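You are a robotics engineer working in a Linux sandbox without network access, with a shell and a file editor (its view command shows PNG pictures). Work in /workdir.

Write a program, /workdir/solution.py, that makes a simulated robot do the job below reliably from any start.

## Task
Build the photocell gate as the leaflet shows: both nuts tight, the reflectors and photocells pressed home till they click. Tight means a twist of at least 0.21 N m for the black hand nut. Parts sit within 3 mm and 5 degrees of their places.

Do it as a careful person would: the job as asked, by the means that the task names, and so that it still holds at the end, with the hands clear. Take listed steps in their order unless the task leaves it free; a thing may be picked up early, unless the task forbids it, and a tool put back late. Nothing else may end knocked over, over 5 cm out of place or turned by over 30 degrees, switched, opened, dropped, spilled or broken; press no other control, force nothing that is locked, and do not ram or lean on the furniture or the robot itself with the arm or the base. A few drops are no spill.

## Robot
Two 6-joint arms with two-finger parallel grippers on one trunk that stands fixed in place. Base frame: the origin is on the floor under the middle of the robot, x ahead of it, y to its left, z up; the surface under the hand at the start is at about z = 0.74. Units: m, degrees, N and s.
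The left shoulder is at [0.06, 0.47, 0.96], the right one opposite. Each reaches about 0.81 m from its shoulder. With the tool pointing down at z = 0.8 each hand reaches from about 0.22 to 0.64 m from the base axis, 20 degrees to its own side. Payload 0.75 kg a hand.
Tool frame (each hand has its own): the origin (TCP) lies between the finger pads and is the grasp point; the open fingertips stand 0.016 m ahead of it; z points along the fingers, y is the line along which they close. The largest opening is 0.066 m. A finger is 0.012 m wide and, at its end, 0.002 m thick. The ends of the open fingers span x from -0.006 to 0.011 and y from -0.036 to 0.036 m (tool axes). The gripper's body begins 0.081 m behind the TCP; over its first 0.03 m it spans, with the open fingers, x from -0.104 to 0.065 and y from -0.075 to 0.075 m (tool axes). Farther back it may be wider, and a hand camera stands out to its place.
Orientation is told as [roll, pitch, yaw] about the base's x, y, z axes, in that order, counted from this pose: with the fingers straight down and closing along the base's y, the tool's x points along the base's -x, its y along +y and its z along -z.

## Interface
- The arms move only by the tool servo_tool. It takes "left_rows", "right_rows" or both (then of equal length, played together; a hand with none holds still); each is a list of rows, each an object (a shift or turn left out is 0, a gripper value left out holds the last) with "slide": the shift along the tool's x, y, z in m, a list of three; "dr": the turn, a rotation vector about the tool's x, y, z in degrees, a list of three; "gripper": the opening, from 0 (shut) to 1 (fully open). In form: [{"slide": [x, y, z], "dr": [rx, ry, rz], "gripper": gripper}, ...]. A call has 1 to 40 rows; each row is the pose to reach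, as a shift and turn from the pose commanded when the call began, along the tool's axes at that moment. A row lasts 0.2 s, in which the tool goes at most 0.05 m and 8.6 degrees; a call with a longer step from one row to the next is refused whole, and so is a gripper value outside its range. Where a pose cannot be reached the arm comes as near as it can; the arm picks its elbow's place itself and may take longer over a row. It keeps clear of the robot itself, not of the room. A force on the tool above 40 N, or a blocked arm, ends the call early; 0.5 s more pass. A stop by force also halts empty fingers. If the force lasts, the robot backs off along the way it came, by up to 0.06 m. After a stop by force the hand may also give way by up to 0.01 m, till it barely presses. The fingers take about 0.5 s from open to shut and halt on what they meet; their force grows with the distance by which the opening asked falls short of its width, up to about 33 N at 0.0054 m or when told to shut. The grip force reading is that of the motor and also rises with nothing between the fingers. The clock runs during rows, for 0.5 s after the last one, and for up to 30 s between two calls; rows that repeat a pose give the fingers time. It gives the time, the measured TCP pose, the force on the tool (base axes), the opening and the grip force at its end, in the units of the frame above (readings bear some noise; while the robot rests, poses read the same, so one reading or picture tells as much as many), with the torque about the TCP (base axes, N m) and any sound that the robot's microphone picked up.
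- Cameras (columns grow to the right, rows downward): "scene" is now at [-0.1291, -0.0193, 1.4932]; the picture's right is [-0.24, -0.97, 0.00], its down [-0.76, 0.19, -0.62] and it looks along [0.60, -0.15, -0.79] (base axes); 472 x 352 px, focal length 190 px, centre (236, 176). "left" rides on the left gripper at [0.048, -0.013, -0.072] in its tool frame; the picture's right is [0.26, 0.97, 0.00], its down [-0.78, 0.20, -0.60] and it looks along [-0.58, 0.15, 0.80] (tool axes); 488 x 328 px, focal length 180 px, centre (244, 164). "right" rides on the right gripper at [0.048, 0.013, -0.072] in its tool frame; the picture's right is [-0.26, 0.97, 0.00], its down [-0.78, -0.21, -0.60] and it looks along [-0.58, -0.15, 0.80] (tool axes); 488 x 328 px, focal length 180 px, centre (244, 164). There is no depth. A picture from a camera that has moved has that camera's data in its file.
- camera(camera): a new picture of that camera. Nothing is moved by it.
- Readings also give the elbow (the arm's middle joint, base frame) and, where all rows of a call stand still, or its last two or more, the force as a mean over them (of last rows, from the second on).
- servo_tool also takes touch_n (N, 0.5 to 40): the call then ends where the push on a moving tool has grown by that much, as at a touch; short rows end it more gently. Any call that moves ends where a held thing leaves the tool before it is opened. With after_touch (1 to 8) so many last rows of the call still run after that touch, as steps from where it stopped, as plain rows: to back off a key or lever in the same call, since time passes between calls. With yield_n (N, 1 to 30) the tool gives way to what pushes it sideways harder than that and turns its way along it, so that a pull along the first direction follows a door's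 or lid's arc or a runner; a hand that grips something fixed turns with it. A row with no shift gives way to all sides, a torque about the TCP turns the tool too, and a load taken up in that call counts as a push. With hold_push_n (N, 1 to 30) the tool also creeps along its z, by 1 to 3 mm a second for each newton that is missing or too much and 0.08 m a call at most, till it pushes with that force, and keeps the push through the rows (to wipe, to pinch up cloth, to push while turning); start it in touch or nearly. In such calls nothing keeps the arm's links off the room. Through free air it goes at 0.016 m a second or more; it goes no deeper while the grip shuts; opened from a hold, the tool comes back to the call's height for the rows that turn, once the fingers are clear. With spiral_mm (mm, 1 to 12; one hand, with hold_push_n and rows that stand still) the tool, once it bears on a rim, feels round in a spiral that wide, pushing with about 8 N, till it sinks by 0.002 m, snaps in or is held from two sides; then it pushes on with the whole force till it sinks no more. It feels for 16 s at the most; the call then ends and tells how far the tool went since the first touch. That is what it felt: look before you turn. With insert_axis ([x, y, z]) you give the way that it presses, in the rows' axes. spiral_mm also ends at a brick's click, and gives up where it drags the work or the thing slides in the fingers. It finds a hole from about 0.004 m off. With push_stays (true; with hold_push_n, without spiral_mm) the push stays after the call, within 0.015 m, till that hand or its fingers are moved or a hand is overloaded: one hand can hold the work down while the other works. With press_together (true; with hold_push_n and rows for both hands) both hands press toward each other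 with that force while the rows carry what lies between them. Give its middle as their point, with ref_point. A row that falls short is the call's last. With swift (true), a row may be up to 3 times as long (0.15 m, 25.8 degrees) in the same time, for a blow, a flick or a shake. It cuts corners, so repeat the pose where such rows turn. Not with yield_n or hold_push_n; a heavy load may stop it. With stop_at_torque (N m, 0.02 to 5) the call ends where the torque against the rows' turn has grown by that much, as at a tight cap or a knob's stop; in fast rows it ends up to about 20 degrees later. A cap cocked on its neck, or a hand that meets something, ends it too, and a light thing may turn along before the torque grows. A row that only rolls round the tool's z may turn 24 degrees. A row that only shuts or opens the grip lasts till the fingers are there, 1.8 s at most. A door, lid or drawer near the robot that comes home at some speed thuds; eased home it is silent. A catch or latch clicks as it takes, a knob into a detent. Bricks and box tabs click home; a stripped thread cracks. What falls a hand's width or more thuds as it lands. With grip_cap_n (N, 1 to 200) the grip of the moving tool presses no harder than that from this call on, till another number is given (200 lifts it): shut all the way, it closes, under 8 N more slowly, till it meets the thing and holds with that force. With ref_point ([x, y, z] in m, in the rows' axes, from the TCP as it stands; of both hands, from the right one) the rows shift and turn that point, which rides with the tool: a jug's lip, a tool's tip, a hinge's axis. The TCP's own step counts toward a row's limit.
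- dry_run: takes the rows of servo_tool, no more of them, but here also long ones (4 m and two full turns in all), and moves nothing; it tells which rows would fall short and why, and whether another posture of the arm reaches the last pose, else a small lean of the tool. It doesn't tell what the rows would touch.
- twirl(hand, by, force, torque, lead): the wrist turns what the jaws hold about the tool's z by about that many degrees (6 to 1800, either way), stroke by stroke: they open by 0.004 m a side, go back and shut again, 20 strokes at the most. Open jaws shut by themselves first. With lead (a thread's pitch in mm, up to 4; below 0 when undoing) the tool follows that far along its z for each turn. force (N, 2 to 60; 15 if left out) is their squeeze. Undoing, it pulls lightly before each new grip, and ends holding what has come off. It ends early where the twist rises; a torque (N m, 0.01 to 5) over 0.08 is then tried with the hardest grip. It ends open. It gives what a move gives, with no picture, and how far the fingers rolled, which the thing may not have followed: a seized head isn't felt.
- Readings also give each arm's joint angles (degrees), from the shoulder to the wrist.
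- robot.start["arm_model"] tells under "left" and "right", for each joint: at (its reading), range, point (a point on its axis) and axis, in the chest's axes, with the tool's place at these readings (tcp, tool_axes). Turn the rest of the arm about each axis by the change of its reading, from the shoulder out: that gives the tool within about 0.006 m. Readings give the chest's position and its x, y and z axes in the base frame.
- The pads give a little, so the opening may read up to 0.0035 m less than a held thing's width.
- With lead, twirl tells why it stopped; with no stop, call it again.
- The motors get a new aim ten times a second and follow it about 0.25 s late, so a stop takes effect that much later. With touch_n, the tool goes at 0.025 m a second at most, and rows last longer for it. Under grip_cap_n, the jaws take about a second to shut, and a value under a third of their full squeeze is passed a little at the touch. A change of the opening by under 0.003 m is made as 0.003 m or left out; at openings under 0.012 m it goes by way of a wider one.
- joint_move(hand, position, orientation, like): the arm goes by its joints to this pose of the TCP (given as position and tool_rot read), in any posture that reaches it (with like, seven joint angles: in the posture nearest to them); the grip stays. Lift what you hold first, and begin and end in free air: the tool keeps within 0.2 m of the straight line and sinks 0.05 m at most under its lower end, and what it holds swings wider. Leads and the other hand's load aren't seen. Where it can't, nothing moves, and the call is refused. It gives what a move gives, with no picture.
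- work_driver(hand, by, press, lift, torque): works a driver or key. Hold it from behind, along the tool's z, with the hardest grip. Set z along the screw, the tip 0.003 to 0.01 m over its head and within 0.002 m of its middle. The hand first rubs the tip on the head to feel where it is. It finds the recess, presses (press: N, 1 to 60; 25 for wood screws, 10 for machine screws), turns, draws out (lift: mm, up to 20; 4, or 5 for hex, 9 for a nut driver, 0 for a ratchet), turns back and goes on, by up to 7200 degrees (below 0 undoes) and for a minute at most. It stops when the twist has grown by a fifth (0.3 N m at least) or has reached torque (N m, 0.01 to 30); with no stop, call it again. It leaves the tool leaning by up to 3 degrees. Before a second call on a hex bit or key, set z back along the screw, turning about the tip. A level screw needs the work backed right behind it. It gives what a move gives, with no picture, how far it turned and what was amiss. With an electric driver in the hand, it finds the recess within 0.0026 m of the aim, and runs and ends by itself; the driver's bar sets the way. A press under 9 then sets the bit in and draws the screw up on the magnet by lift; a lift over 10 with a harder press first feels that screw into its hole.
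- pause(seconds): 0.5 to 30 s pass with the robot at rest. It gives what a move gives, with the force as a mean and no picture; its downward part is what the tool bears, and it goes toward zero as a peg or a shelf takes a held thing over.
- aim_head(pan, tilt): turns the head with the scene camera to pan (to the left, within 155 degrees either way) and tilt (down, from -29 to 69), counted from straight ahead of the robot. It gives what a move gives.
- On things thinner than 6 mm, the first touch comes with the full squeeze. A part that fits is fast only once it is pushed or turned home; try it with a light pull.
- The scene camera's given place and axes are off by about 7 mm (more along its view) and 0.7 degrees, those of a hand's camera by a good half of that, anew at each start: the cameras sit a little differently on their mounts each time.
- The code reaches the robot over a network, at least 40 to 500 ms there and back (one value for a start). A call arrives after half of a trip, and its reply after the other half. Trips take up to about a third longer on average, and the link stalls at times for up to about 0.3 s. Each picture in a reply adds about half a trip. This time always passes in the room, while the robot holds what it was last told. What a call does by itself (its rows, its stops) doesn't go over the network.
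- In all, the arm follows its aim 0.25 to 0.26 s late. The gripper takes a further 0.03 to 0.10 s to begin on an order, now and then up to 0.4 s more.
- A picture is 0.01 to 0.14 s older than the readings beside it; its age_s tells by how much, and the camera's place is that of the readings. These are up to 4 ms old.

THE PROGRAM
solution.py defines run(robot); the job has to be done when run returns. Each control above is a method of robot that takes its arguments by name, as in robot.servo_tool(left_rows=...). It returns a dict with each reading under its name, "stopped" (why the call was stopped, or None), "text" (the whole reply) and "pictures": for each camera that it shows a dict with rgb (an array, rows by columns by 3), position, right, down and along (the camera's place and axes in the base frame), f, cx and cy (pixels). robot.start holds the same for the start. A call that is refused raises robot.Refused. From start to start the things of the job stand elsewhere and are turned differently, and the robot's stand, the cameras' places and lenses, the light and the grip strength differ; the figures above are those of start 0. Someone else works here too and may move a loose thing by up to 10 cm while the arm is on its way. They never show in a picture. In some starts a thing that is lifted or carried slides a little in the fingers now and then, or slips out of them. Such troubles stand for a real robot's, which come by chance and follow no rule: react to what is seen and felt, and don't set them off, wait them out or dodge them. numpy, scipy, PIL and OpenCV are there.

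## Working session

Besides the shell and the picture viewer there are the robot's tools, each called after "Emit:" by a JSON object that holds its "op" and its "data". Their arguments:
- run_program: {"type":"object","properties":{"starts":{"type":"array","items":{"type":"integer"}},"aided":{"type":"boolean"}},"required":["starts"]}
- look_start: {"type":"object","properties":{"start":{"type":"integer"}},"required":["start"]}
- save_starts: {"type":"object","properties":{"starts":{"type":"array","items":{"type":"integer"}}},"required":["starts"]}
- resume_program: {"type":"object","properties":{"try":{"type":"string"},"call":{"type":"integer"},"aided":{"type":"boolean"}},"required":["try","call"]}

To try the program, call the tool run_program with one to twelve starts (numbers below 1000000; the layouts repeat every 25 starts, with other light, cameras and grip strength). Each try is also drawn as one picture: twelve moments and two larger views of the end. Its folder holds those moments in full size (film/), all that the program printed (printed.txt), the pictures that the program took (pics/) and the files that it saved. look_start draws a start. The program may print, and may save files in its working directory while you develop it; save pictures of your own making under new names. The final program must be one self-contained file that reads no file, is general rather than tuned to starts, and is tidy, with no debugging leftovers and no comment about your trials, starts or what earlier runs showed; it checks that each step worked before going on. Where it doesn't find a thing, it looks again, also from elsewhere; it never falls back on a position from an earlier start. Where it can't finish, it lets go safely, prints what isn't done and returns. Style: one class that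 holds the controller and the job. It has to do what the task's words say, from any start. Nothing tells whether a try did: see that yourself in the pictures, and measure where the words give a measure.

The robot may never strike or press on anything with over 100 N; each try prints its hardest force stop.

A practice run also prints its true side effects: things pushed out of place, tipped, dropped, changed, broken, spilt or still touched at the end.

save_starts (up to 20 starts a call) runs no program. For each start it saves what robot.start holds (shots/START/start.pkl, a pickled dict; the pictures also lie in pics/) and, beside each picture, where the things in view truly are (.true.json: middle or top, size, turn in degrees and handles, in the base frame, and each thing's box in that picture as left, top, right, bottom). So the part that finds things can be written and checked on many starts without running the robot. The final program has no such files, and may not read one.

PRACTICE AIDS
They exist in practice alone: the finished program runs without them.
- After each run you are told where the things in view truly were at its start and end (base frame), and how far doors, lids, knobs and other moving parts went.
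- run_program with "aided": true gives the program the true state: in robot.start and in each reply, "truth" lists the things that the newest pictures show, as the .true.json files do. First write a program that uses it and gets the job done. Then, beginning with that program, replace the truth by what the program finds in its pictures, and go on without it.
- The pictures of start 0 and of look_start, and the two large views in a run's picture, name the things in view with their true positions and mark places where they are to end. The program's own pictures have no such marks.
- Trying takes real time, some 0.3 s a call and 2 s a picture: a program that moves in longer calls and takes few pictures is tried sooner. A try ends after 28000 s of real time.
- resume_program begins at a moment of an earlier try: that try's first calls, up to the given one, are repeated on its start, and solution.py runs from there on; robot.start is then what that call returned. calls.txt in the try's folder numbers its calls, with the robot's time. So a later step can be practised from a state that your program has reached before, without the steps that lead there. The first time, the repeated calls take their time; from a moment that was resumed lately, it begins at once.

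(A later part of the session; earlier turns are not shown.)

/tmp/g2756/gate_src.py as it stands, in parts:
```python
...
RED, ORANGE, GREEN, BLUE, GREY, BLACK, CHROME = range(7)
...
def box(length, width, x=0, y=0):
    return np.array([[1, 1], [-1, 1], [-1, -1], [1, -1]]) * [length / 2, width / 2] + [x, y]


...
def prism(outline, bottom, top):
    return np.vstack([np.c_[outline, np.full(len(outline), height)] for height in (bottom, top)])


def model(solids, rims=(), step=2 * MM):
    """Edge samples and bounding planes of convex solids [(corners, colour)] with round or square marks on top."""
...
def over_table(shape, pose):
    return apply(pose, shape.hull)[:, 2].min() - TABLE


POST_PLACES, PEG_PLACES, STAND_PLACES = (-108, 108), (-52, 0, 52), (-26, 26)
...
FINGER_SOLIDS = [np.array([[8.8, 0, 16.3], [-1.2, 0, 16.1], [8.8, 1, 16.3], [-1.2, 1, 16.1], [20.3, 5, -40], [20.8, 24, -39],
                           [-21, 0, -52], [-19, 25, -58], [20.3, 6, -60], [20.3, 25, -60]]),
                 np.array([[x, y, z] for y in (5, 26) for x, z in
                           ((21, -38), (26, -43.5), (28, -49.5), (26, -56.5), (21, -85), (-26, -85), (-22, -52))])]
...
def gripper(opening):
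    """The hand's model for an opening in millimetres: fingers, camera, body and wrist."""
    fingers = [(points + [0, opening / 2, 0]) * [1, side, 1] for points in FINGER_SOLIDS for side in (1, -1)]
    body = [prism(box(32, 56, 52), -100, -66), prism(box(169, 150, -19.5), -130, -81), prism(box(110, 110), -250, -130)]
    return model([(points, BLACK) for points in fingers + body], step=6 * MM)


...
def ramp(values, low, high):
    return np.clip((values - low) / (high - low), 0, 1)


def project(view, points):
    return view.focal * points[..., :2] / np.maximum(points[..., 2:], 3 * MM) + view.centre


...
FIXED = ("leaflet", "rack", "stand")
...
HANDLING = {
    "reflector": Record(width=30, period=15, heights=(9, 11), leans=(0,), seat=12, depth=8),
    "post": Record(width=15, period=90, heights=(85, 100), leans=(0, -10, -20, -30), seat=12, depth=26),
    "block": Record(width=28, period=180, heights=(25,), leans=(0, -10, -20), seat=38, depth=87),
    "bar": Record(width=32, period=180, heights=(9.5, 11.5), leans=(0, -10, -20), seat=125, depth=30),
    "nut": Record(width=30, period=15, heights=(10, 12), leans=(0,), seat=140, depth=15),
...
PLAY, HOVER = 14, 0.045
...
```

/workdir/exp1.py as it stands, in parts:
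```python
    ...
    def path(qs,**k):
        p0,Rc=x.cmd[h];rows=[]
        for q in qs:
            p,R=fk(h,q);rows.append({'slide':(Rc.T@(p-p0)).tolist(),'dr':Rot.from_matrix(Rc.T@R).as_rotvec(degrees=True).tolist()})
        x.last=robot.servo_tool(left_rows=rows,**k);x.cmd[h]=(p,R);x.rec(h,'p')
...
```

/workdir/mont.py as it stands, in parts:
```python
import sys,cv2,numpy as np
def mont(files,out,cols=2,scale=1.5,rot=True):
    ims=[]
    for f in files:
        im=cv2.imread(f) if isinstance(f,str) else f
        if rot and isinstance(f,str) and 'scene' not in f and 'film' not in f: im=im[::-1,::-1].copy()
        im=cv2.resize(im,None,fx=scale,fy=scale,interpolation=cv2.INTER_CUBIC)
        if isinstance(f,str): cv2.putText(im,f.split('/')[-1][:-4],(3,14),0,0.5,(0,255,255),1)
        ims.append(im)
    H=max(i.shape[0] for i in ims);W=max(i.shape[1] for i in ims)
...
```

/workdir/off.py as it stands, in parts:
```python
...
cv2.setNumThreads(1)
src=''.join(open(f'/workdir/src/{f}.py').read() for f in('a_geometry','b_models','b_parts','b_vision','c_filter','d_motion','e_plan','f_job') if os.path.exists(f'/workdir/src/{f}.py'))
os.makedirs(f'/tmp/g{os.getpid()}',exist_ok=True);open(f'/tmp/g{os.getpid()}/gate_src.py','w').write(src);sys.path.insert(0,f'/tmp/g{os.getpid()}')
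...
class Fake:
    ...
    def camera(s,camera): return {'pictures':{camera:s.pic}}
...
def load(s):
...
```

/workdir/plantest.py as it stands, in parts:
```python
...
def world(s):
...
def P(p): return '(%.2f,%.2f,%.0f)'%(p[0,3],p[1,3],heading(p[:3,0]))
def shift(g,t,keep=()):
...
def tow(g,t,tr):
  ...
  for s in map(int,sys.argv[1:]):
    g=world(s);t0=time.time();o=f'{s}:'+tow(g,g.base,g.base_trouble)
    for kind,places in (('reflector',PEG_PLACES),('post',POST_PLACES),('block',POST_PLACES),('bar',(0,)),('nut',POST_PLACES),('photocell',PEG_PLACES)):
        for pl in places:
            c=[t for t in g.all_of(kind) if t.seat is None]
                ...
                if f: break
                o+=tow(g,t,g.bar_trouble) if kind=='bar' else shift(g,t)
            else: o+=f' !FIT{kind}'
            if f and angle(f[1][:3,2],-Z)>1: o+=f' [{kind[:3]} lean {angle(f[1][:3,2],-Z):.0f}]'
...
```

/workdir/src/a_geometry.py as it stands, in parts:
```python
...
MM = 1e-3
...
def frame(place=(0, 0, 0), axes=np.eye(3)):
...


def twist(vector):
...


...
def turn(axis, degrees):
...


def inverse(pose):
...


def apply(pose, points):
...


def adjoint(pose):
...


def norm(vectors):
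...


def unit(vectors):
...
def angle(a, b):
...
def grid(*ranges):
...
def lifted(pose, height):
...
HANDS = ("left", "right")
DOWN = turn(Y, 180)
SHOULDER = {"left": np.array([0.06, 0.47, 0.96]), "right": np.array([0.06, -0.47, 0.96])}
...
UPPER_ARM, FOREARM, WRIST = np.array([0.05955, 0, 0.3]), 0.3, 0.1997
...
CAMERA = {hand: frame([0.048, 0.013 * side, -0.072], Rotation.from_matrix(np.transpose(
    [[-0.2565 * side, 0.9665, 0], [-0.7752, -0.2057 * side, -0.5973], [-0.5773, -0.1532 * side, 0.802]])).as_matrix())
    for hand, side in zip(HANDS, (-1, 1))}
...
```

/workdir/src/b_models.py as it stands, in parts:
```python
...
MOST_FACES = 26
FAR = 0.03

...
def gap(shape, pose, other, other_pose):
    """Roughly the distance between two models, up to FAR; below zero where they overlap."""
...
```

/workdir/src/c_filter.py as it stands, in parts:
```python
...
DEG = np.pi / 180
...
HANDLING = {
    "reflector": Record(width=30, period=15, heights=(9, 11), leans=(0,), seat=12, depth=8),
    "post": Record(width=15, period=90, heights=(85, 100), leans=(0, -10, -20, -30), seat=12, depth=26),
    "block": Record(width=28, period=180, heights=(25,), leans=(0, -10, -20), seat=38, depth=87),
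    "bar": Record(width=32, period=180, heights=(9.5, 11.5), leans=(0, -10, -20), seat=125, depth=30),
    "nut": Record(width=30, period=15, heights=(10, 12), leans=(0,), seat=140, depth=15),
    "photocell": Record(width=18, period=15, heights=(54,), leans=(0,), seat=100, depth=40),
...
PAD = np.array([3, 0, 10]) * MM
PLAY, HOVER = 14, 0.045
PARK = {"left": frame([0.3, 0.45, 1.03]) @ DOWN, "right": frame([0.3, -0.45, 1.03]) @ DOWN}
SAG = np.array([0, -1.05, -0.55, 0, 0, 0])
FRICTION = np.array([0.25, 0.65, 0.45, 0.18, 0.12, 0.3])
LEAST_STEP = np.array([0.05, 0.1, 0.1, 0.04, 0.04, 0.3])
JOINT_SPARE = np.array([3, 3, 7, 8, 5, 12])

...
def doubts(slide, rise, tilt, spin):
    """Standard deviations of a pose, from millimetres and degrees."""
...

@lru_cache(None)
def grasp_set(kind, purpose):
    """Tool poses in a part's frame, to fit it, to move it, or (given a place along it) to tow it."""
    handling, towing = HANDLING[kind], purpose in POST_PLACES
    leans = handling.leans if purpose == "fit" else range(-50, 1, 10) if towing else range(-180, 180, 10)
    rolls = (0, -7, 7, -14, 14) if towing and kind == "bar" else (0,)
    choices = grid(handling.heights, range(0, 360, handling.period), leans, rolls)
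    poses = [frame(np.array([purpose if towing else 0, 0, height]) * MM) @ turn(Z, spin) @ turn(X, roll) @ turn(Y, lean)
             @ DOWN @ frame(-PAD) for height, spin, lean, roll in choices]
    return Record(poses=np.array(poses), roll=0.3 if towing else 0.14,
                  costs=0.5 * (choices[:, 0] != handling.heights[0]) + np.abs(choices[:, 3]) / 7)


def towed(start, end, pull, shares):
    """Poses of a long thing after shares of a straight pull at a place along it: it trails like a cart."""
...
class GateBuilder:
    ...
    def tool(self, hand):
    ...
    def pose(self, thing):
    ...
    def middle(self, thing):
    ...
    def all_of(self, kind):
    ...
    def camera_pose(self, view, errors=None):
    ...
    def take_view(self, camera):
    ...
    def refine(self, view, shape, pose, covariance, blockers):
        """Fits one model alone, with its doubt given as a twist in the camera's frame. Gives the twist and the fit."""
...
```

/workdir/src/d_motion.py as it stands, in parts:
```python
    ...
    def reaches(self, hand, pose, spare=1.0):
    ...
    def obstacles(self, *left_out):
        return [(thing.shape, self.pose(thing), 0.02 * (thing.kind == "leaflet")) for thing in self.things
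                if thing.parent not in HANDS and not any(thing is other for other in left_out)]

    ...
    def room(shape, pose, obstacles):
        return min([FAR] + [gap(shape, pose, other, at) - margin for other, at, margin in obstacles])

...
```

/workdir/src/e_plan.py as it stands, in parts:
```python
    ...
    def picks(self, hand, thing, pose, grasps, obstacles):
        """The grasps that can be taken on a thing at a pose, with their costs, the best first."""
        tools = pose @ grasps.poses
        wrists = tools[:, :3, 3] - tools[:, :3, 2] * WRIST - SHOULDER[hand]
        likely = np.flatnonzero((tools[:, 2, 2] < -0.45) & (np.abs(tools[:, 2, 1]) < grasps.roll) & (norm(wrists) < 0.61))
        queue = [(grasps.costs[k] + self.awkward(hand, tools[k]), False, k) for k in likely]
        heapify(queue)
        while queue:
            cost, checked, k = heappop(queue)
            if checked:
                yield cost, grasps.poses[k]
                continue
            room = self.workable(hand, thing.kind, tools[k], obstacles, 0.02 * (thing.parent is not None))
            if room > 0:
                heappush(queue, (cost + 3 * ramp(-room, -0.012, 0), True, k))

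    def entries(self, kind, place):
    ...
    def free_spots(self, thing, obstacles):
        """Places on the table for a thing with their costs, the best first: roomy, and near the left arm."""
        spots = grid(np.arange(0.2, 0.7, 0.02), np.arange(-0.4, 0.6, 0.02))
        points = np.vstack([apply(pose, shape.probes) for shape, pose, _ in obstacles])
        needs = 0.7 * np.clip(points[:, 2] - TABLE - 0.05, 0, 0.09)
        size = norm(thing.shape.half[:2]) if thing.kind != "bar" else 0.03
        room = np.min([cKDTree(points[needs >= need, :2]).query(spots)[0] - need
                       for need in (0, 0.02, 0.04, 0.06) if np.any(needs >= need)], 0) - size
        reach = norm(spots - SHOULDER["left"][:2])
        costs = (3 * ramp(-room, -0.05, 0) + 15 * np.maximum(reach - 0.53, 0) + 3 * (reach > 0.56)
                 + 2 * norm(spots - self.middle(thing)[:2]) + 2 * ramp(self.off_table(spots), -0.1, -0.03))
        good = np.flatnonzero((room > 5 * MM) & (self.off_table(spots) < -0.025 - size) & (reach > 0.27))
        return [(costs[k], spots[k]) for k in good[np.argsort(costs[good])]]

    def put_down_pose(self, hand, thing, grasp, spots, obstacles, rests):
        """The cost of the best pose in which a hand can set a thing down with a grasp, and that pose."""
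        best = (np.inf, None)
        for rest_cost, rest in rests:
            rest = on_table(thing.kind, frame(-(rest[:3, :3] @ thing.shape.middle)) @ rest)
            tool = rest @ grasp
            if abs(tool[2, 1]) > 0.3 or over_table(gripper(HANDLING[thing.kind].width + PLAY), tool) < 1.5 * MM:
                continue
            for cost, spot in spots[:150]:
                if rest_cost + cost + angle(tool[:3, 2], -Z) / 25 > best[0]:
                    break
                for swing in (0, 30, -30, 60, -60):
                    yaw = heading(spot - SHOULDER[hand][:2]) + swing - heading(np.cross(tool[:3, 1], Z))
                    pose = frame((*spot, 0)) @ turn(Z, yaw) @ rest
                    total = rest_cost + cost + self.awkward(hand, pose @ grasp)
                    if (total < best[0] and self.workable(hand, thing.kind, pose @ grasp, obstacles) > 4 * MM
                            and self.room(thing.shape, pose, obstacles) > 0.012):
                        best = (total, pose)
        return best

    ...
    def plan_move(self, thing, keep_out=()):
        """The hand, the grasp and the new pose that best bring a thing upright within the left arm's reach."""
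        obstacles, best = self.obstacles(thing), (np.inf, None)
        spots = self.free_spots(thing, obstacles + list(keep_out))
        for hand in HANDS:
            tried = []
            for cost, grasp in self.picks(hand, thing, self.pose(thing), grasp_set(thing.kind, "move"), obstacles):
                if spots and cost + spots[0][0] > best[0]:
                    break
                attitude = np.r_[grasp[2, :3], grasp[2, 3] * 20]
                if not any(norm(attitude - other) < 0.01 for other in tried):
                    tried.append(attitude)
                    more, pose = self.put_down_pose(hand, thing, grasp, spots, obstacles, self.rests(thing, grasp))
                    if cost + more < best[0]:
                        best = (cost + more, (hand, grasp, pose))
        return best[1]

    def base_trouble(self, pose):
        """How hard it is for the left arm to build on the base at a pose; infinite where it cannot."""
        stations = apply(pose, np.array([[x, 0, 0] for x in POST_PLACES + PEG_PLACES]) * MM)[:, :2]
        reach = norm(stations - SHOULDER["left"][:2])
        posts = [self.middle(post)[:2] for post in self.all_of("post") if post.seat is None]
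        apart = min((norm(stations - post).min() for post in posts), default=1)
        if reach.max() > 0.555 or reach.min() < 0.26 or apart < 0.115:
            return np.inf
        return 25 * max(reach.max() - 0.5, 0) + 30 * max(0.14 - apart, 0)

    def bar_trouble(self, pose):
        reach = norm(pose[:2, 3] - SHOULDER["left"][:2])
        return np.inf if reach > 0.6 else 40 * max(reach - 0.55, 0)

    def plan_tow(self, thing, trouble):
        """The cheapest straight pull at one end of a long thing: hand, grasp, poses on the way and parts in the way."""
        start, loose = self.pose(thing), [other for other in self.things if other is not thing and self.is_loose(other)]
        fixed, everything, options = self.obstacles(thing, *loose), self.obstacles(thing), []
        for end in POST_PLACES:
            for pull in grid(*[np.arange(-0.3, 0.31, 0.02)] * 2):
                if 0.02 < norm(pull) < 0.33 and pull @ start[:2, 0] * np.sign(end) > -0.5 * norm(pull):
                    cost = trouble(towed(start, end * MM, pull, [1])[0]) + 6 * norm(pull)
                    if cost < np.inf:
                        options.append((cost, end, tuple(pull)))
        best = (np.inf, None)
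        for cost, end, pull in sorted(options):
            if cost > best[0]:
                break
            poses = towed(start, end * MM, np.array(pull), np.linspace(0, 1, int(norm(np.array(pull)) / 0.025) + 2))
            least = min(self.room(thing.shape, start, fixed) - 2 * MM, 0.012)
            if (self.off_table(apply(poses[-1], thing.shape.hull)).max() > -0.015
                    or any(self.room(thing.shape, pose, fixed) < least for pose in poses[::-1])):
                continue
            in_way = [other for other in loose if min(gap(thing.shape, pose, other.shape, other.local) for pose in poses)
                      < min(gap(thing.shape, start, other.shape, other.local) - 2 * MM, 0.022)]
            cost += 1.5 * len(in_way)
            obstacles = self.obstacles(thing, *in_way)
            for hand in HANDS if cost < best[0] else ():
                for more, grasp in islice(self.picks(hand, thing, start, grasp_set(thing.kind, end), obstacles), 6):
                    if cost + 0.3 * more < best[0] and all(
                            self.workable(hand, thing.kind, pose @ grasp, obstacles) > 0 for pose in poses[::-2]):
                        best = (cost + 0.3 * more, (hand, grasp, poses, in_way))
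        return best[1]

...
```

```bash
cd /workdir && python3 - <<'E'
p='/workdir/src/e_plan.py';s=open(p).read()
s=s.replace('''            if room > 0:
                heappush(queue, (cost + 3 * ramp(-room, -0.012, 0), True, k))
''','''            if room > -4 * MM:
                heappush(queue, (cost + 3 * ramp(-room, -0.012, 0) - 2 * min(room, 0) / MM, True, k))
''')
s=s.replace('''        return [(costs[k], spots[k]) for k in good[np.argsort(costs[good])]]
''','''        return np.c_[costs, spots][good[np.argsort(costs[good])]]
''')
s=s.replace('''            for cost, spot in spots[:150]:
''','''            for cost, *spot in spots[norm(spots[:, 1:] - SHOULDER[hand][:2]) < 0.59 + WRIST * norm(tool[:2, 2])][:40]:
''')
s=s.replace("if spots and cost + spots[0][0] > best[0]:","if cost + least > best[0] or len(tried) > 30:")
s=s.replace('''            tried = []
''','''            tried, least = [], np.min(spots[norm(spots[:, 1:] - SHOULDER[hand][:2]) < 0.66, 0], initial=50)
''')
a=s.index("    def base_trouble");b=s.index("    def plan_tow")
s=s[:a]+'''    def base_trouble(self, pose):
        """How hard it is to build on the base at a pose: out of the left arm's reach, or where its hand needs room."""
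        stations = apply(pose, np.array([[x, 0, 0] for x in POST_PLACES + PEG_PLACES]) * MM)[:, :2]
        reach, shoulder = norm(stations - SHOULDER["left"][:2]), SHOULDER["left"][:2]
        needed = [(HANDOVER, 0.17)] + [(self.middle(post)[:2], 0.145) for post in self.all_of("post") if post.seat is None]
        needed += [(shoulder + 0.58 * unit(bar.local[:2, 3] - shoulder), 0.17) for bar in self.all_of("bar")
                   if norm(bar.local[:2, 3] - shoulder) > 0.58]
        return (60 * max(reach.max() - 0.5, 0) + 60 * max(0.26 - reach.min(), 0)
                + sum(80 * max(distance - norm(stations - place).min(), 0) for place, distance in needed))

    @staticmethod
    def bar_trouble(pose):
        """How far the left hand has to lean to grip the middle of the bar at a pose."""
        leans = np.arange(-60, 61, 5)
        wrists = apply(pose, np.c_[np.sin(leans * DEG), 0 * leans, np.cos(leans * DEG)] * (WRIST + 0.02)) - SHOULDER["left"]
        return np.min(np.abs(leans) / 12 + 150 * np.maximum(norm(wrists) - 0.575, 0))

'''+s[b:]
s=s.replace('''            for pull in grid(*[np.arange(-0.3, 0.31, 0.02)] * 2):
                if 0.02 < norm(pull) < 0.33 and pull @ start[:2, 0] * np.sign(end) > -0.5 * norm(pull):
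                    cost = trouble(towed(start, end * MM, pull, [1])[0]) + 6 * norm(pull)
                    if cost < np.inf:
                        options.append((cost, end, tuple(pull)))
''','''            for pull in grid(np.arange(0.24, 0.6, 0.02), np.arange(-0.1, 0.58, 0.02)) - apply(start, X * end * MM)[:2]:
                if norm(pull) > 0.02 and pull @ start[:2, 0] * np.sign(end) > -0.5 * norm(pull):
                    cost = trouble(towed(start, end * MM, pull, [1])[0])
                    if cost < now - 0.7:
                        options.append((cost + 4 * norm(pull), end, tuple(pull)))
''').replace("fixed, everything, options = self.obstacles(thing, *loose), self.obstacles(thing), []","fixed, now, options = self.obstacles(thing, *loose), trouble(start), []").replace("cost += 1.5 * len(in_way)","cost += 0.7 * len(in_way)")
open(p,'w').write(s)
p='/workdir/src/c_filter.py';s=open(p).read()
s=s.replace('"bar": Record(width=32, period=180, heights=(9.5, 11.5), leans=(0, -10, -20)','"bar": Record(width=32, period=180, heights=(9.5, 11.5), leans=(0, -10, -20, -30)')
s=s.replace("PLAY, HOVER = 14, 0.045\n","PLAY, HOVER = 14, 0.045\nHANDOVER = np.array([0.29, -0.01])\n")
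s=s.replace('''range(-50, 1, 10) if towing else range(-180, 180, 10)''','''range(-50, 1, 5) if towing else range(-180, 180, 5)''')
s=s.replace('''    choices = grid(handling.heights, range(0, 360, handling.period), leans, rolls)
''','''    choices = grid(handling.heights, range(0, 360, handling.period), leans, rolls, (0, 3) if purpose == "move" else (0,))
''').replace('''@ DOWN @ frame(-PAD) for height, spin, lean, roll in choices]''','''@ DOWN @ frame(-PAD - X * aside * MM) for height, spin, lean, roll, aside in choices]''').replace("+ np.abs(choices[:, 3]) / 7)","+ np.abs(choices[:, 3]) / 7 + choices[:, 4] / 2)")
s=s.replace("JOINT_SPARE = np.array([3, 3, 7, 8, 5, 12])","JOINT_SPARE = np.array([3, 3, 4, 8, 5, 12])")
open(p,'w').write(s)
p='/workdir/plantest.py';s=open(p).read()
s=s.replace("o=f'{s}:'+tow(g,g.base,g.base_trouble)","o=f'{s}:'+tow(g,g.base,g.base_trouble)\n    if g.base_trouble(g.base.local)>2: o+=tow(g,g.base,g.base_trouble)\n    o+=' T%.1f'%g.base_trouble(g.base.local)")
s=s.replace("            t=c[0]\n","            t=min(c,key=lambda t:norm(g.middle(t)-[.25,0,.74]))\n").replace("                o+=tow(g,t,g.bar_trouble) if kind=='bar' else shift(g,t)\n","                o+=(x:=tow(g,t,g.bar_trouble) if kind=='bar' and g.bar_trouble(t.local)>2.5 else shift(g,t))\n                if x.startswith(' !'): break\n")
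open(p,'w').write(s)
E
export OMP_NUM_THREADS=1 OPENBLAS_NUM_THREADS=1; (timeout 500 python3 plantest.py $(seq 0 2 24) > /tmp/o1 2>&1 &  timeout 500 python3 plantest.py $(seq 1 2 24) > /tmp/o2 2>&1; wait; cat /tmp/o1 /tmp/o2)
```

```text
0: towl0(0.47,0.03,-90)>(0.39,0.36,-76) | T0.0 refr0 refr0 blol15 !TOW nutr0 nutr10 phor0 phor0 phor0 6s
2: towl0(0.47,0.02,-90)>(0.36,0.34,-70) blol0 | T0.0 refr0 refr5 towl15(0.60,0.03,104)>(0.44,0.05,153) | nutr0 nutr35 phor0 phor0 5s
4: towl5(0.37,0.14,23)>(0.35,0.26,65) !block(0.40,0.34,163) | T0.0 !reflector(0.49,-0.11,-139) !reflector(0.46,-0.18,-76) !reflector(0.52,-0.36,-162) !block(0.40,0.34,163) [blo lean 10] towr35(0.60,0.06,74)>(0.48,0.09,27) !photocell(0.51,-0.05,93) | !nut(0.40,-0.05,138) !nut(0.51,-0.30,-89) !photocell(0.51,-0.05,93) !photocell(0.43,-0.23,164) !photocell(0.64,-0.34,94) 164s
6: towl0(0.36,0.05,110)>(0.34,0.27,98) | T0.0 refl15 refr0 !reflector(0.72,-0.30,-51) !TOW nutr25 nutr0 phor0 phor0 phor15 4s
8: towl0(0.49,0.03,-88)>(0.36,0.34,-67) | T0.0 refr0 refr0 refr0 [blo lean 20] towl9(0.59,0.06,-87)>(0.53,0.08,-64) | [bar lean 10] nutr0 phor0 phor0 4s
10: ok T0.0 !reflector(0.28,-0.17,-18) !reflector(0.54,-0.20,86) !reflector(0.75,-0.27,-108) !block(0.61,0.11,-137) !nut(0.49,-0.03,-95) !nut(0.60,-0.38,-178) !photocell(0.53,0.02,-156) !photocell(0.29,-0.28,137) !photocell(0.66,-0.26,0) 100s
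12: towl0(0.39,0.09,-55)>(0.35,0.32,-76) | T0.0 refr0 refr25 refr0 [blo lean 20] towl25(0.58,0.04,-90)>(0.52,0.10,-68) | [bar lean 10] nutr0 nutr0 phor0 phor0 phor50 5s
14: towl0(0.47,0.03,-91)>(0.36,0.34,-69) | T0.0 refr0 !reflector(0.62,-0.21,-159) refr20 !TOW nutr0 nutr0 phor0 phor0 phor0 7s
16: towl0(0.45,-0.02,-96)>(0.37,0.34,-76) blol0 blol0 | T0.0 refr0 refr0 !TOW nutr0 nutr0 phor0 phor0 phor20 5s
18: towl0(0.37,0.06,-152)>(0.35,0.27,-97) !block(0.41,0.31,39) | T0.0 !reflector(0.48,-0.30,-108) !reflector(0.64,-0.06,87) !reflector(0.49,-0.39,66) !block(0.47,-0.14,116) towl25(0.58,0.04,-90)>(0.50,0.12,-65) | !nut(0.48,-0.07,164) !nut(0.41,-0.23,-129) !photocell(0.48,-0.25,-90) !photocell(0.54,-0.21,-5) !photocell(0.68,-0.18,-23) 119s
20: towl0(0.36,0.03,82)>(0.37,0.25,86) blol0 blol0 | T0.0 refr0 refr0 refr0 nutr10 nutr15 phor0 phor40 phor20 4s
22: towl0(0.48,0.06,-100)>(0.36,0.30,-66) blol0 | towl0(0.36,0.30,-66)>(0.36,0.34,-70) | T0.0 refr0 refr0 blol40 towl25(0.58,0.04,-90)>(0.53,0.10,-73) | [bar lean 10] nutr0 nutr15 phor0 phor0 6s
24: towl0(0.37,0.28,177)>(0.37,0.45,119) blol0 | T0.0 refr0 refr0 refr15 [blo lean 10] nutl20 nutr0 phor0 phor0 phor0 6s
1: towl10(0.42,0.05,20)>(0.36,0.27,88) blol0 | T0.0 refr0 refr0 refr30 [blo lean 10] towl35(0.62,0.04,-82)>(0.54,0.11,-58) | [bar lean 10] nutr5 nutr0 phor0 phor0 phor15 phol0 phol0 !FITphotocell 8s
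3: towl20(0.41,0.05,-3)>(0.38,0.26,69) blol0 | T0.0 refr0 refr0 refr5 [blo lean 10] towl20(0.61,0.06,-81)>(0.53,0.08,-51) | [bar lean 10] nutr5 !nut(0.70,-0.18,120) phor0 phor20 phor0 5s
5: towl0(0.49,0.02,-95)>(0.35,0.21,-59) barl0 | T0.0 refr10 refr20 refr10 nutr0 nutr0 phor0 phol20 phor35 4s
7: towl0(0.46,0.07,80)>(0.36,0.34,110) | T0.0 refr0 refr0 refr0 towl10(0.59,0.08,-88)>(0.44,0.05,-28) | nutr0 nutr0 phor0 phor15 !photocell(0.74,-0.18,-166) 6s
9: towl0(0.49,0.06,-93)>(0.38,0.36,-70) !block(0.42,0.30,29) | T0.0 !reflector(0.38,-0.12,21) !reflector(0.32,-0.33,-164) !block(0.42,0.30,29) towl15(0.59,0.06,-86)>(0.45,0.06,-35) | !nut(0.65,-0.15,59) !photocell(0.44,-0.13,73) !photocell(0.43,-0.23,151) !photocell(0.37,-0.27,-36) 89s
11: towl0(0.47,0.04,-88)>(0.40,0.45,-79) !block(0.49,0.24,149) | T0.0 refr0 refr0 !TOW nutr0 nutr0 phor0 phor0 phor20 5s
13: towl0(0.48,-0.01,-86)>(0.40,0.45,-79) | T0.0 refr0 refr0 refr10 towl10(0.58,0.07,-90)>(0.47,0.08,-48) | nutr0 !nut(0.64,-0.06,-27) phor0 phor20 3s
15: towl0(0.33,0.11,94)>(0.32,0.27,93) | T0.0 !reflector(0.45,-0.04,143) !reflector(0.60,-0.01,-96) !reflector(0.67,-0.37,-38) [bar lean 20] !nut(0.49,-0.10,78) !nut(0.48,-0.38,-103) !photocell(0.45,-0.17,32) !photocell(0.51,-0.24,-117) !photocell(0.49,-0.32,66) 98s
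17: towl15(0.42,-0.09,-167)>(0.32,0.26,111) blol0 | T0.8 refr0 refr5 [pos lean 20] [pos lean 10] towl25(0.64,0.04,-74)>(0.54,0.17,-58) | nutr0 nutr0 phor20 phor15 !photocell(0.78,-0.30,-24) 7s
19: towl5(0.39,0.10,178)>(0.33,0.26,-115) blol0 blol15 | T0.0 refr0 !TOW nutr0 nutr0 phor5 phor0 phor20 6s
21: towl0(0.42,0.09,-10)>(0.36,0.22,-46) !block(0.40,0.28,100) | T0.0 !reflector(0.46,-0.03,139) !reflector(0.43,-0.17,92) !reflector(0.44,-0.37,86) towr0(0.34,-0.24,80)>(0.30,-0.05,100) | !nut(0.51,-0.13,-119) !nut(0.64,-0.27,170) !photocell(0.48,-0.19,-13) !photocell(0.41,-0.30,-154) !photocell(0.62,-0.03,118) 109s
23: towl5(0.38,0.11,9)>(0.37,0.25,60) | T0.4 refr5 refr0 refr0 towl5(0.58,0.08,-90)>(0.48,0.09,-53) | nutr0 !nut(0.67,-0.16,-163) phor0 phor0 phol30 7s
```

```bash
cd /workdir && sed -i 's/^FAR = 0.03/FAR = 0.04/' src/b_models.py && python3 - <<'E'
p='/workdir/src/d_motion.py';s=open(p).read()
s=s.replace("return min([FAR] + [gap(shape, pose, other, at) - margin for other, at, margin in obstacles])","return min((gap(shape, pose, other, at) - margin for other, at, margin in obstacles), default=FAR)")
open(p,'w').write(s)
E
export OMP_NUM_THREADS=1 OPENBLAS_NUM_THREADS=1; (timeout 500 python3 plantest.py $(seq 0 2 24) > /tmp/o1 2>&1 &  timeout 500 python3 plantest.py $(seq 1 2 24) > /tmp/o2 2>&1; wait; cat /tmp/o1 /tmp/o2 | grep '!')
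```

```text
0: towl0(0.47,0.03,-90)>(0.39,0.36,-76) | T0.0 refr0 refr0 blol15 !TOW nutr0 nutr10 phor0 phor0 phor0 6s
6: towl0(0.36,0.05,110)>(0.34,0.27,98) | T0.0 refl15 refr0 !reflector(0.72,-0.30,-51) !TOW nutr25 nutr0 phor0 phor0 phor15 4s
10: ok T0.0 refr0 refr0 !reflector(0.75,-0.27,-108) !block(0.61,0.11,-137) nutr15 nutr0 phol20 phor0 phor20 3s
14: towl0(0.47,0.03,-91)>(0.36,0.34,-69) | T0.0 refr0 !reflector(0.62,-0.21,-159) refr20 !TOW nutr0 nutr0 phor0 phor0 phor0 7s
16: towl0(0.45,-0.02,-96)>(0.37,0.34,-76) blol0 blol0 | T0.0 refr0 refr0 !TOW nutr0 nutr0 phor0 phor0 phor20 5s
18: towl0(0.37,0.06,-152)>(0.35,0.27,-97) blol0 | T0.0 refr0 !reflector(0.64,-0.06,87) refr0 blor0 towl25(0.58,0.04,-90)>(0.50,0.12,-65) | nutr0 nutr0 phor0 phor0 phor30 4s
1: towl10(0.42,0.05,20)>(0.36,0.27,88) blol0 | T0.0 refr0 refr0 refr30 [blo lean 10] towl35(0.62,0.04,-82)>(0.54,0.11,-58) | [bar lean 10] nutr5 nutr0 phor0 phor0 phor15 phol0 phol0 !FITphotocell 8s
3: towl20(0.41,0.05,-3)>(0.38,0.26,69) blol0 | T0.0 refr0 refr0 refr5 [blo lean 10] towl20(0.61,0.06,-81)>(0.53,0.08,-51) | [bar lean 10] nutr5 !nut(0.70,-0.18,120) phor0 phor20 phor0 5s
7: towl0(0.46,0.07,80)>(0.36,0.34,110) | T0.0 refr0 refr0 refr0 towl10(0.59,0.08,-88)>(0.44,0.05,-28) | nutr0 nutr0 phor0 phor15 !photocell(0.74,-0.18,-166) 6s
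11: towl0(0.47,0.04,-88)>(0.40,0.45,-79) !block(0.49,0.24,149) | T0.0 refr0 refr0 !TOW nutr0 nutr0 phor0 phor0 phor20 5s
13: towl0(0.48,-0.01,-86)>(0.40,0.45,-79) | T0.0 refr0 refr0 refr10 towl10(0.58,0.07,-90)>(0.47,0.08,-48) | nutr0 !nut(0.64,-0.06,-27) phor0 phor20 3s
15: towl0(0.33,0.11,94)>(0.32,0.27,93) | T0.0 refr5 !reflector(0.60,-0.01,-96) refr15 [bar lean 20] nutr0 nutr0 phor0 phor0 phor0 2s
17: towl15(0.42,-0.09,-167)>(0.32,0.26,111) blol0 | T0.8 refr0 refr5 [pos lean 20] [pos lean 10] towl25(0.64,0.04,-74)>(0.54,0.17,-58) | nutr0 nutr0 phor20 phor15 !photocell(0.78,-0.30,-24) 7s
19: towl5(0.39,0.10,178)>(0.33,0.26,-115) blol0 blol15 | T0.0 refr0 !TOW nutr0 nutr0 phor5 phor0 phor20 7s
23: towl5(0.38,0.11,9)>(0.37,0.25,60) | T0.4 refr5 refr0 refr0 towl5(0.58,0.08,-90)>(0.48,0.09,-53) | nutr0 !nut(0.67,-0.16,-163) phor0 phor0 phol30 5s
```

```bash
cd /workdir && cat > exp3.py <<'E'
import pickle,os
def run(robot):
    print('can read:',os.path.exists('/workdir/src/a_geometry.py'),os.getcwd())
    def jm(h,T):
        return robot.joint_move(hand=h,position=T[:3,3].tolist(),orientation=Rotation.from_matrix((T@DOWN)[:3,:3]).as_euler('xyz',degrees=True).tolist())
    jm('right',frame([.3,-.45,1.03])@DOWN)
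    L=[]
    jm('left',frame([.42,.1,.98])@turn(Z,-90)@DOWN)
    r=jm('right',frame([.42,-.16,1.1])@turn(Z,90)@turn(Y,-62)@DOWN);print(r['text'][-600:])
    for yaw in (-90,0,90,-135):
        r=jm('left',frame([.42,.1,.98])@turn(Z,yaw)@DOWN)
        L.append(({k:v for k,v in r.items() if k not in('truth','pictures')},robot.camera(camera='right')['pictures']['right']))
    pickle.dump((robot.start['pictures'],L),open('log.pkl','wb'))
E
cat src/a_geometry.py exp3.py > solution.py
```

```text
(no output)
```

Emit:
{"op": "run_program", "data": {"starts": [9], "aided": true}}

```text
start 9: the program ran to its end; ended at 15 s after 11 calls; force stops 0; side effects: none; picture: runs/010_start9/film.png
truly, at the start (base frame, m): gate base middle [0.487, 0.061, 0.759], turned -93.0 degrees; gate post middle [0.56, 0.296, 0.816], turned -90.0 degrees; guide block middle [0.424, 0.298, 0.755], turned 29.0 degrees; gate post middle [0.56, 0.244, 0.816], turned -90.0 degrees; guide block middle [0.244, 0.056, 0.755], turned -45.0 degrees; cross bar middle [0.588, 0.057, 0.747], turned -86.0 degrees; black hand nut middle [0.359, -0.024, 0.748], turned -33.0 degrees; black hand nut middle [0.648, -0.149, 0.748], turned 59.0 degrees; barrel photocell middle [0.443, -0.129, 0.783], turned 73.0 degrees; reflector middle [0.321, -0.332, 0.747], turned -164.0 degrees; barrel photocell middle [0.435, -0.226, 0.783], turned 151.0 degrees; reflector middle [0.382, -0.121, 0.747], turned 21.0 degrees; barrel photocell middle [0.372, -0.271, 0.783], turned -36.0 degrees; reflector middle [0.363, 0.1, 0.747], turned -72.0 degrees; leaflet middle [0.766, 0.134, 0.873], turned -92.0 degrees
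truly, at the end (base frame, m): gate base middle [0.487, 0.061, 0.759], turned -93.0 degrees; gate post middle [0.56, 0.296, 0.816], turned -90.0 degrees; guide block middle [0.424, 0.298, 0.755], turned 29.0 degrees; gate post middle [0.56, 0.244, 0.816], turned -90.0 degrees; guide block middle [0.244, 0.056, 0.755], turned -45.0 degrees; cross bar middle [0.588, 0.057, 0.747], turned -86.0 degrees; black hand nut middle [0.359, -0.024, 0.748], turned -33.0 degrees; black hand nut middle [0.648, -0.149, 0.748], turned 59.0 degrees; barrel photocell middle [0.443, -0.129, 0.783], turned 73.0 degrees; reflector middle [0.321, -0.332, 0.747], turned -164.0 degrees; barrel photocell middle [0.435, -0.226, 0.783], turned 151.0 degrees; reflector middle [0.382, -0.121, 0.747], turned 21.0 degrees; barrel photocell middle [0.372, -0.271, 0.783], turned -36.0 degrees; reflector middle [0.363, 0.1, 0.747], turned -72.0 degrees; leaflet middle [0.766, 0.134, 0.873], turned -92.0 degrees
can read: True /workdir/runs/010_start9
orque: [-0.02, 0.05, 0.08]
left_gripper_width: 0.0661
left_grasp_force: 0.0
left_joint angles: [45.6, 34.4, 0.0, 56.5, -0.1, 90.7, -44.1]
left_elbow: [0.2131, 0.314, 1.1739]
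right_position: [0.4186, -0.1637, 1.0894]
right_tool_rot: [2.8, -60.7, 87.2]
right_ft_force: [-8.4, -3.6, -1.0]
right_torque: [-0.12, 0.1, 0.04]
right_gripper_width: 0.0661
right_grasp_force: 0.1
right_joint angles: [20.1, 6.0, 0.0, 96.5, 63.2, 66.9, -90.1]
right_elbow: [0.1449, -0.4389, 1.252]
chest position: [-0.0001, -0.0, 0.96]
chest axes: [[1.0, 0.0, 0.0], [0.0, 1.0, 0.0], [0.0, 0.0, 1.0]]
head pan, tilt: [-1.7, 50.5]
```

```bash
cd /workdir && export OMP_NUM_THREADS=1 && cat > an12.py <<'E'
from off import *
pics,L=pickle.load(open('runs/010_start9/log.pkl','rb'));ims=[]
r=Fake(pics,L[0][0]);g=GateBuilder(r)
from scipy.optimize import minimize
for last,p in L:
    g.reading=last;r.pic=p;g.table_edge=np.zeros((1,3));v=g.take_view('right')
    pose=inverse(g.camera_pose(v))@g.tool('left');sh=gripper(66)
    fing=model([((q+[0,33,0])*[1,s,1],BLACK) for q in FINGER_SOLIDS for s in(1,-1)])
    lever=adjoint(pose);c,fit=g.refine(v,fing,pose,lever*doubts(12,12,2,2)**2@lever.T,v.fingers);pose=twist(c)@pose
    m=cv2.resize((np.clip(p['rgb']/255*1.6,0,1)**.6*255).astype(np.uint8)[...,::-1],None,fx=3,fy=3,interpolation=cv2.INTER_CUBIC)
    for c in sh.corners:
        h=cv2.convexHull(((project(v,apply(pose,c))+.5)*3).astype(np.int32));cv2.polylines(m,[h],True,(0,255,255),1)
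    u=(project(v,apply(pose,[0,0,-.08]))*3).astype(int)
    m=np.pad(m,((400,400),(400,400),(0,0)))[u[1]+400-330:u[1]+400+330,u[0]+400-380:u[0]+400+380]
    ims.append(m[::-1,::-1])
mont(ims,'/tmp/m.png',2,1)
E
python3 an12.py && echo ok
```

```text
ok
```

View /tmp/m.png

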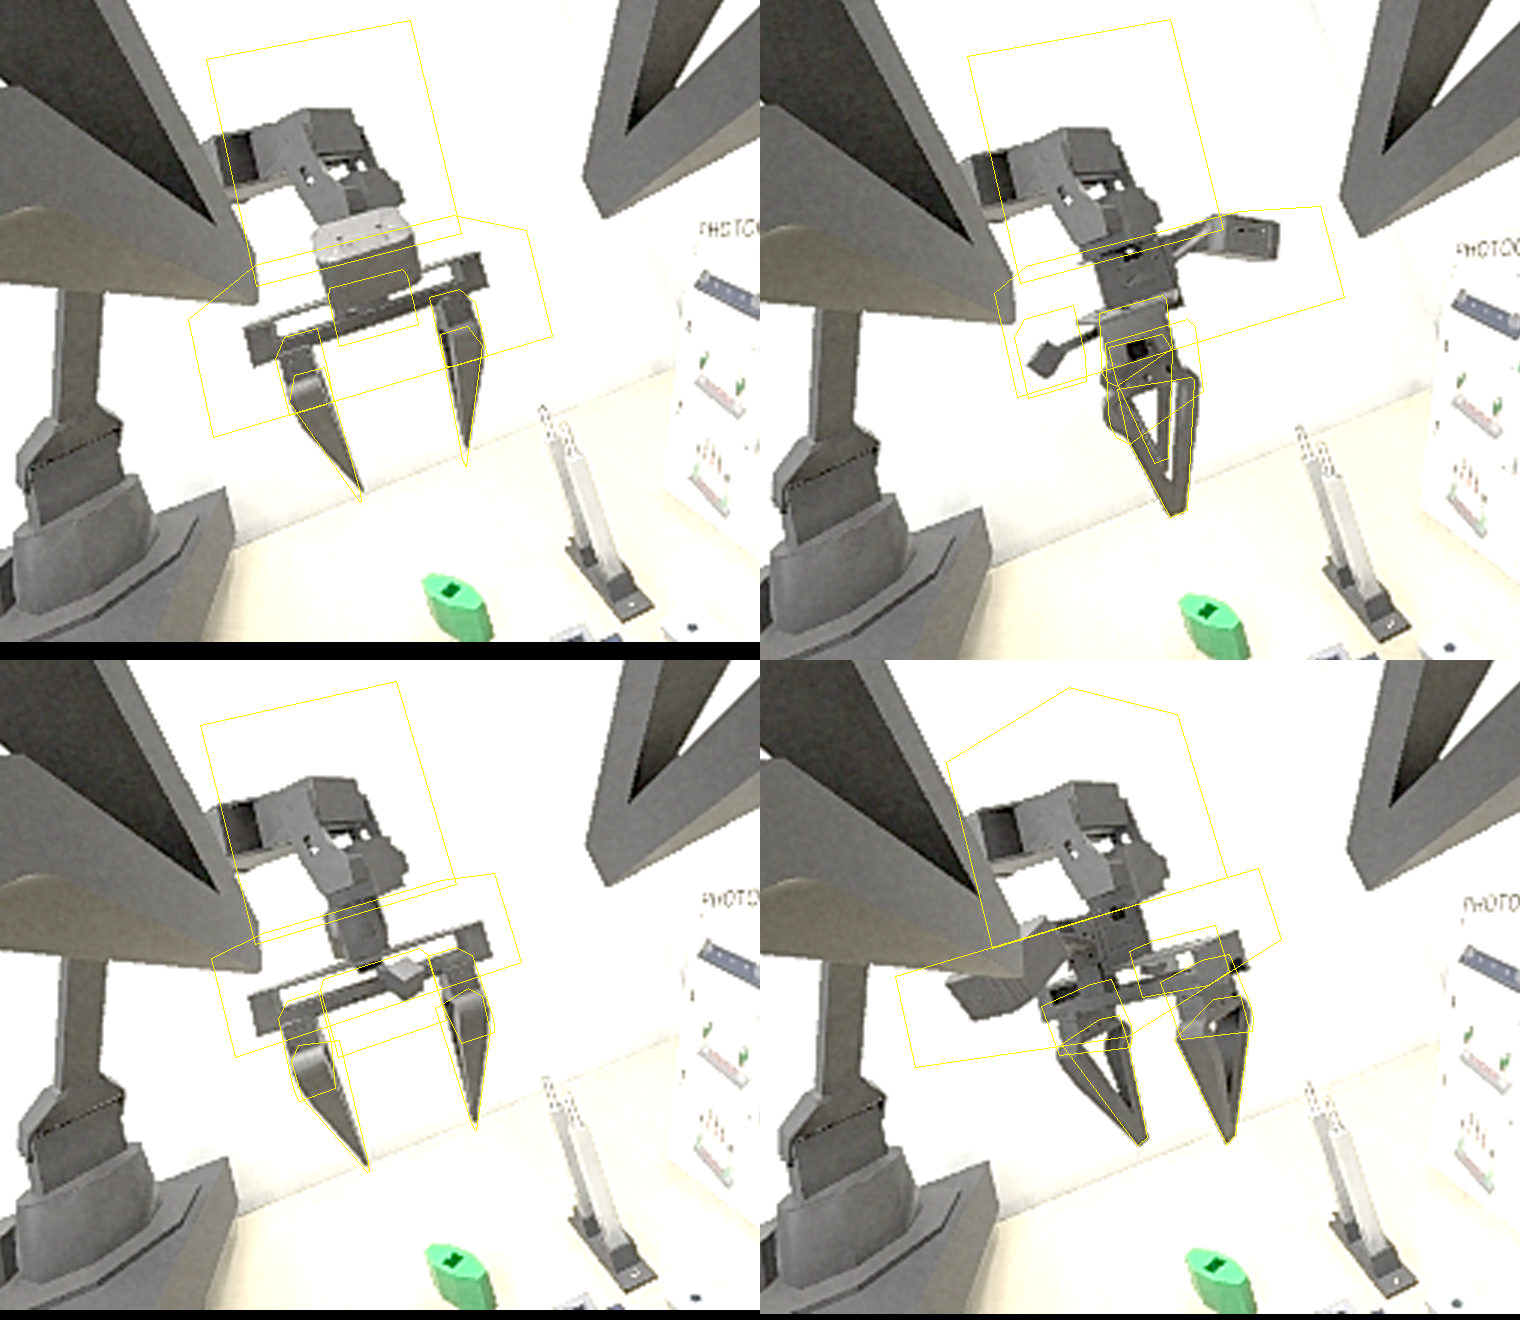

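```bash
cd /workdir && python3 - <<'E'
p='/workdir/src/b_parts.py';s=open(p).read()
a=s.index("@lru_cache(None)")
s=s[:a]+'''@lru_cache(None)
def gripper(hand, opening):
    """A hand's model for an opening in millimetres: fingers, camera, rail, wrist and the bracket behind it."""
    fingers = [(points + [0, opening / 2, 0]) * [1, side, 1] for points in FINGER_SOLIDS for side in (1, -1)]
    camera = [[x, y * np.sign(CAMERA[hand][1, 3]), z] for y in (2, 27)
              for x, z in ((52, -67), (66, -80), (56, -95), (20, -105), (20, -90), (40, -77))]
    body = [prism(box(48, 152), -108, -81), prism(box(64, 64), -235, -108), prism(box(85, 52, -62), -150, -103)]
    return model([(points, BLACK) for points in fingers + [camera] + body], step=6 * MM)


'''
open(p,'w').write(s)
for f in('d_motion','e_plan'):
    p=f'/workdir/src/{f}.py';s=open(p).read();s=s.replace("gripper(","gripper(hand, ").replace('0.02 * (thing.kind == "leaflet")','0.008 * (thing.kind == "leaflet")');open(p,'w').write(s)
p='/workdir/src/c_filter.py';s=open(p).read()
s=s.replace('"nut": Record(width=30, period=15, heights=(10, 12)','"nut": Record(width=30, period=15, heights=(10, 13)').replace('heights=(9, 11)','heights=(9, 12)').replace("heights=(9.5, 11.5)","heights=(9.5, 13.5)")
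open(p,'w').write(s)
E
export OMP_NUM_THREADS=1 OPENBLAS_NUM_THREADS=1; (timeout 500 python3 plantest.py $(seq 0 2 24) > /tmp/o1 2>&1 &  timeout 500 python3 plantest.py $(seq 1 2 24) > /tmp/o2 2>&1; wait; cat /tmp/o1 /tmp/o2 | grep '!')
```

```text
6: towl0(0.36,0.05,110)>(0.34,0.27,98) | T0.0 refl15 refr0 !reflector(0.72,-0.30,-51) !TOW nutr10 nutr0 phor0 phor0 phor15 6s
10: ok T0.0 refr0 refr0 !reflector(0.75,-0.27,-108) !block(0.61,0.11,-137) nutr15 nutr0 phol20 phor0 phor20 3s
14: towl0(0.47,0.03,-91)>(0.36,0.34,-69) | T0.0 refr0 !reflector(0.62,-0.21,-159) refr20 towr31(0.59,0.05,77)>(0.51,0.12,31) | nutr0 nutr0 phor0 phor0 phor0 7s
18: towl0(0.37,0.06,-152)>(0.36,0.27,-100) blol0 | T0.0 refr0 !reflector(0.64,-0.06,87) refr0 blor0 towl12(0.58,0.04,-90)>(0.50,0.12,-65) | nutr0 nutr0 phor0 phor0 phor30 5s
3: towl20(0.41,0.05,-3)>(0.38,0.26,69) blol0 | T0.0 refr0 refr0 refr5 towl20(0.61,0.06,-81)>(0.53,0.08,-51) | [bar lean 10] nutr5 !nut(0.70,-0.18,120) phor0 phor20 phor0 8s
7: towl0(0.46,0.07,80)>(0.36,0.34,110) | T0.0 refr0 refr0 refr0 towl10(0.59,0.08,-88)>(0.46,0.07,-39) | nutr0 nutr0 phor0 phor15 !photocell(0.74,-0.18,-166) 4s
13: towl0(0.48,-0.01,-86)>(0.40,0.45,-79) | T0.0 refr0 refr0 refr10 towl10(0.58,0.07,-90)>(0.47,0.08,-48) | nutr0 !nut(0.64,-0.06,-27) phor0 phor20 3s
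15: towl0(0.33,0.11,94)>(0.32,0.27,93) | T0.0 refr5 !reflector(0.60,-0.01,-96) refr15 [bar lean 20] nutr0 nutr0 phor0 phor0 phor0 2s
17: towl15(0.42,-0.09,-167)>(0.32,0.26,111) blol0 | T0.8 refr0 refr5 [pos lean 20] [pos lean 10] towl25(0.64,0.04,-74)>(0.53,0.14,-51) | nutr0 nutr0 phor20 phor15 !photocell(0.78,-0.30,-24) 7s
```

```bash
cd /workdir && cat > an13.py <<'E'
from plantest import *
for s,kind,xy in ((6,'reflector',(.72,-.3)),(10,'reflector',(.75,-.27)),(10,'block',(.61,.11)),(14,'reflector',(.62,-.21)),(18,'reflector',(.64,-.06)),(3,'nut',(.7,-.18)),(7,'photocell',(.74,-.18)),(13,'nut',(.64,-.06)),(15,'reflector',(.6,-.01)),(17,'photocell',(.78,-.3))):
    g=world(s);t=min(g.all_of(kind),key=lambda t:norm(g.middle(t)[:2]-xy));res=[];S=grasp_set(kind,'move')
    for h in HANDS:
        for gr in S.poses:
            T=t.local@gr
            if T[2,2]<-.45 and abs(T[2,1])<.14 and g.reaches(h,T) and g.reaches(h,lifted(T,HOVER),.5):
                sh=gripper(h,HANDLING[kind].width+PLAY)
                if over_table(sh,T)<1.5*MM: continue
                d=[(gap(sh,T,o.shape,g.pose(o)),o.kind) for o in g.things if o is not t]
                f=min(x for x in d if x[1] in FIXED)
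                res.append((f[0],f[1],min(d)[0],min(d)[1],h,angle(T[:3,2],-Z)))
    print(s,kind,np.round(t.local[:2,3],3),len(res),[P(l.local) for l in g.all_of('leaflet')])
    for key in(0,2):
        if res: r=max(res,key=lambda r:r[key]);print('    %.1f %s | %.1f %s %s %.0f'%(r[0]*1e3,r[1],r[2]*1e3,*r[3:]))
E
export OMP_NUM_THREADS=1 OPENBLAS_NUM_THREADS=1; python3 an13.py
```

```text
6 reflector [ 0.72 -0.3 ] 64 []
    19.4 rack | -9.9 photocell right 35
    13.3 rack | -5.6 photocell right 35
10 reflector [ 0.75 -0.27] 0 ['(0.70,0.04,-86)']
10 block [0.61 0.11] 0 ['(0.70,0.04,-86)']
14 reflector [ 0.62 -0.21] 316 []
    -5.8 rack | -5.8 rack right 15
    -5.8 rack | -5.8 rack right 15
18 reflector [ 0.64 -0.06] 0 ['(0.70,0.10,-83)']
3 nut [ 0.7  -0.18] 3 []
    -8.9 rack | -8.9 rack right 45
    -8.9 rack | -8.9 rack right 45
7 photocell [ 0.74 -0.18] 0 []
13 nut [ 0.64 -0.06] 0 []
15 reflector [ 0.6  -0.01] 0 ['(0.66,0.15,-88)']
17 photocell [ 0.78 -0.3 ] 0 []
```

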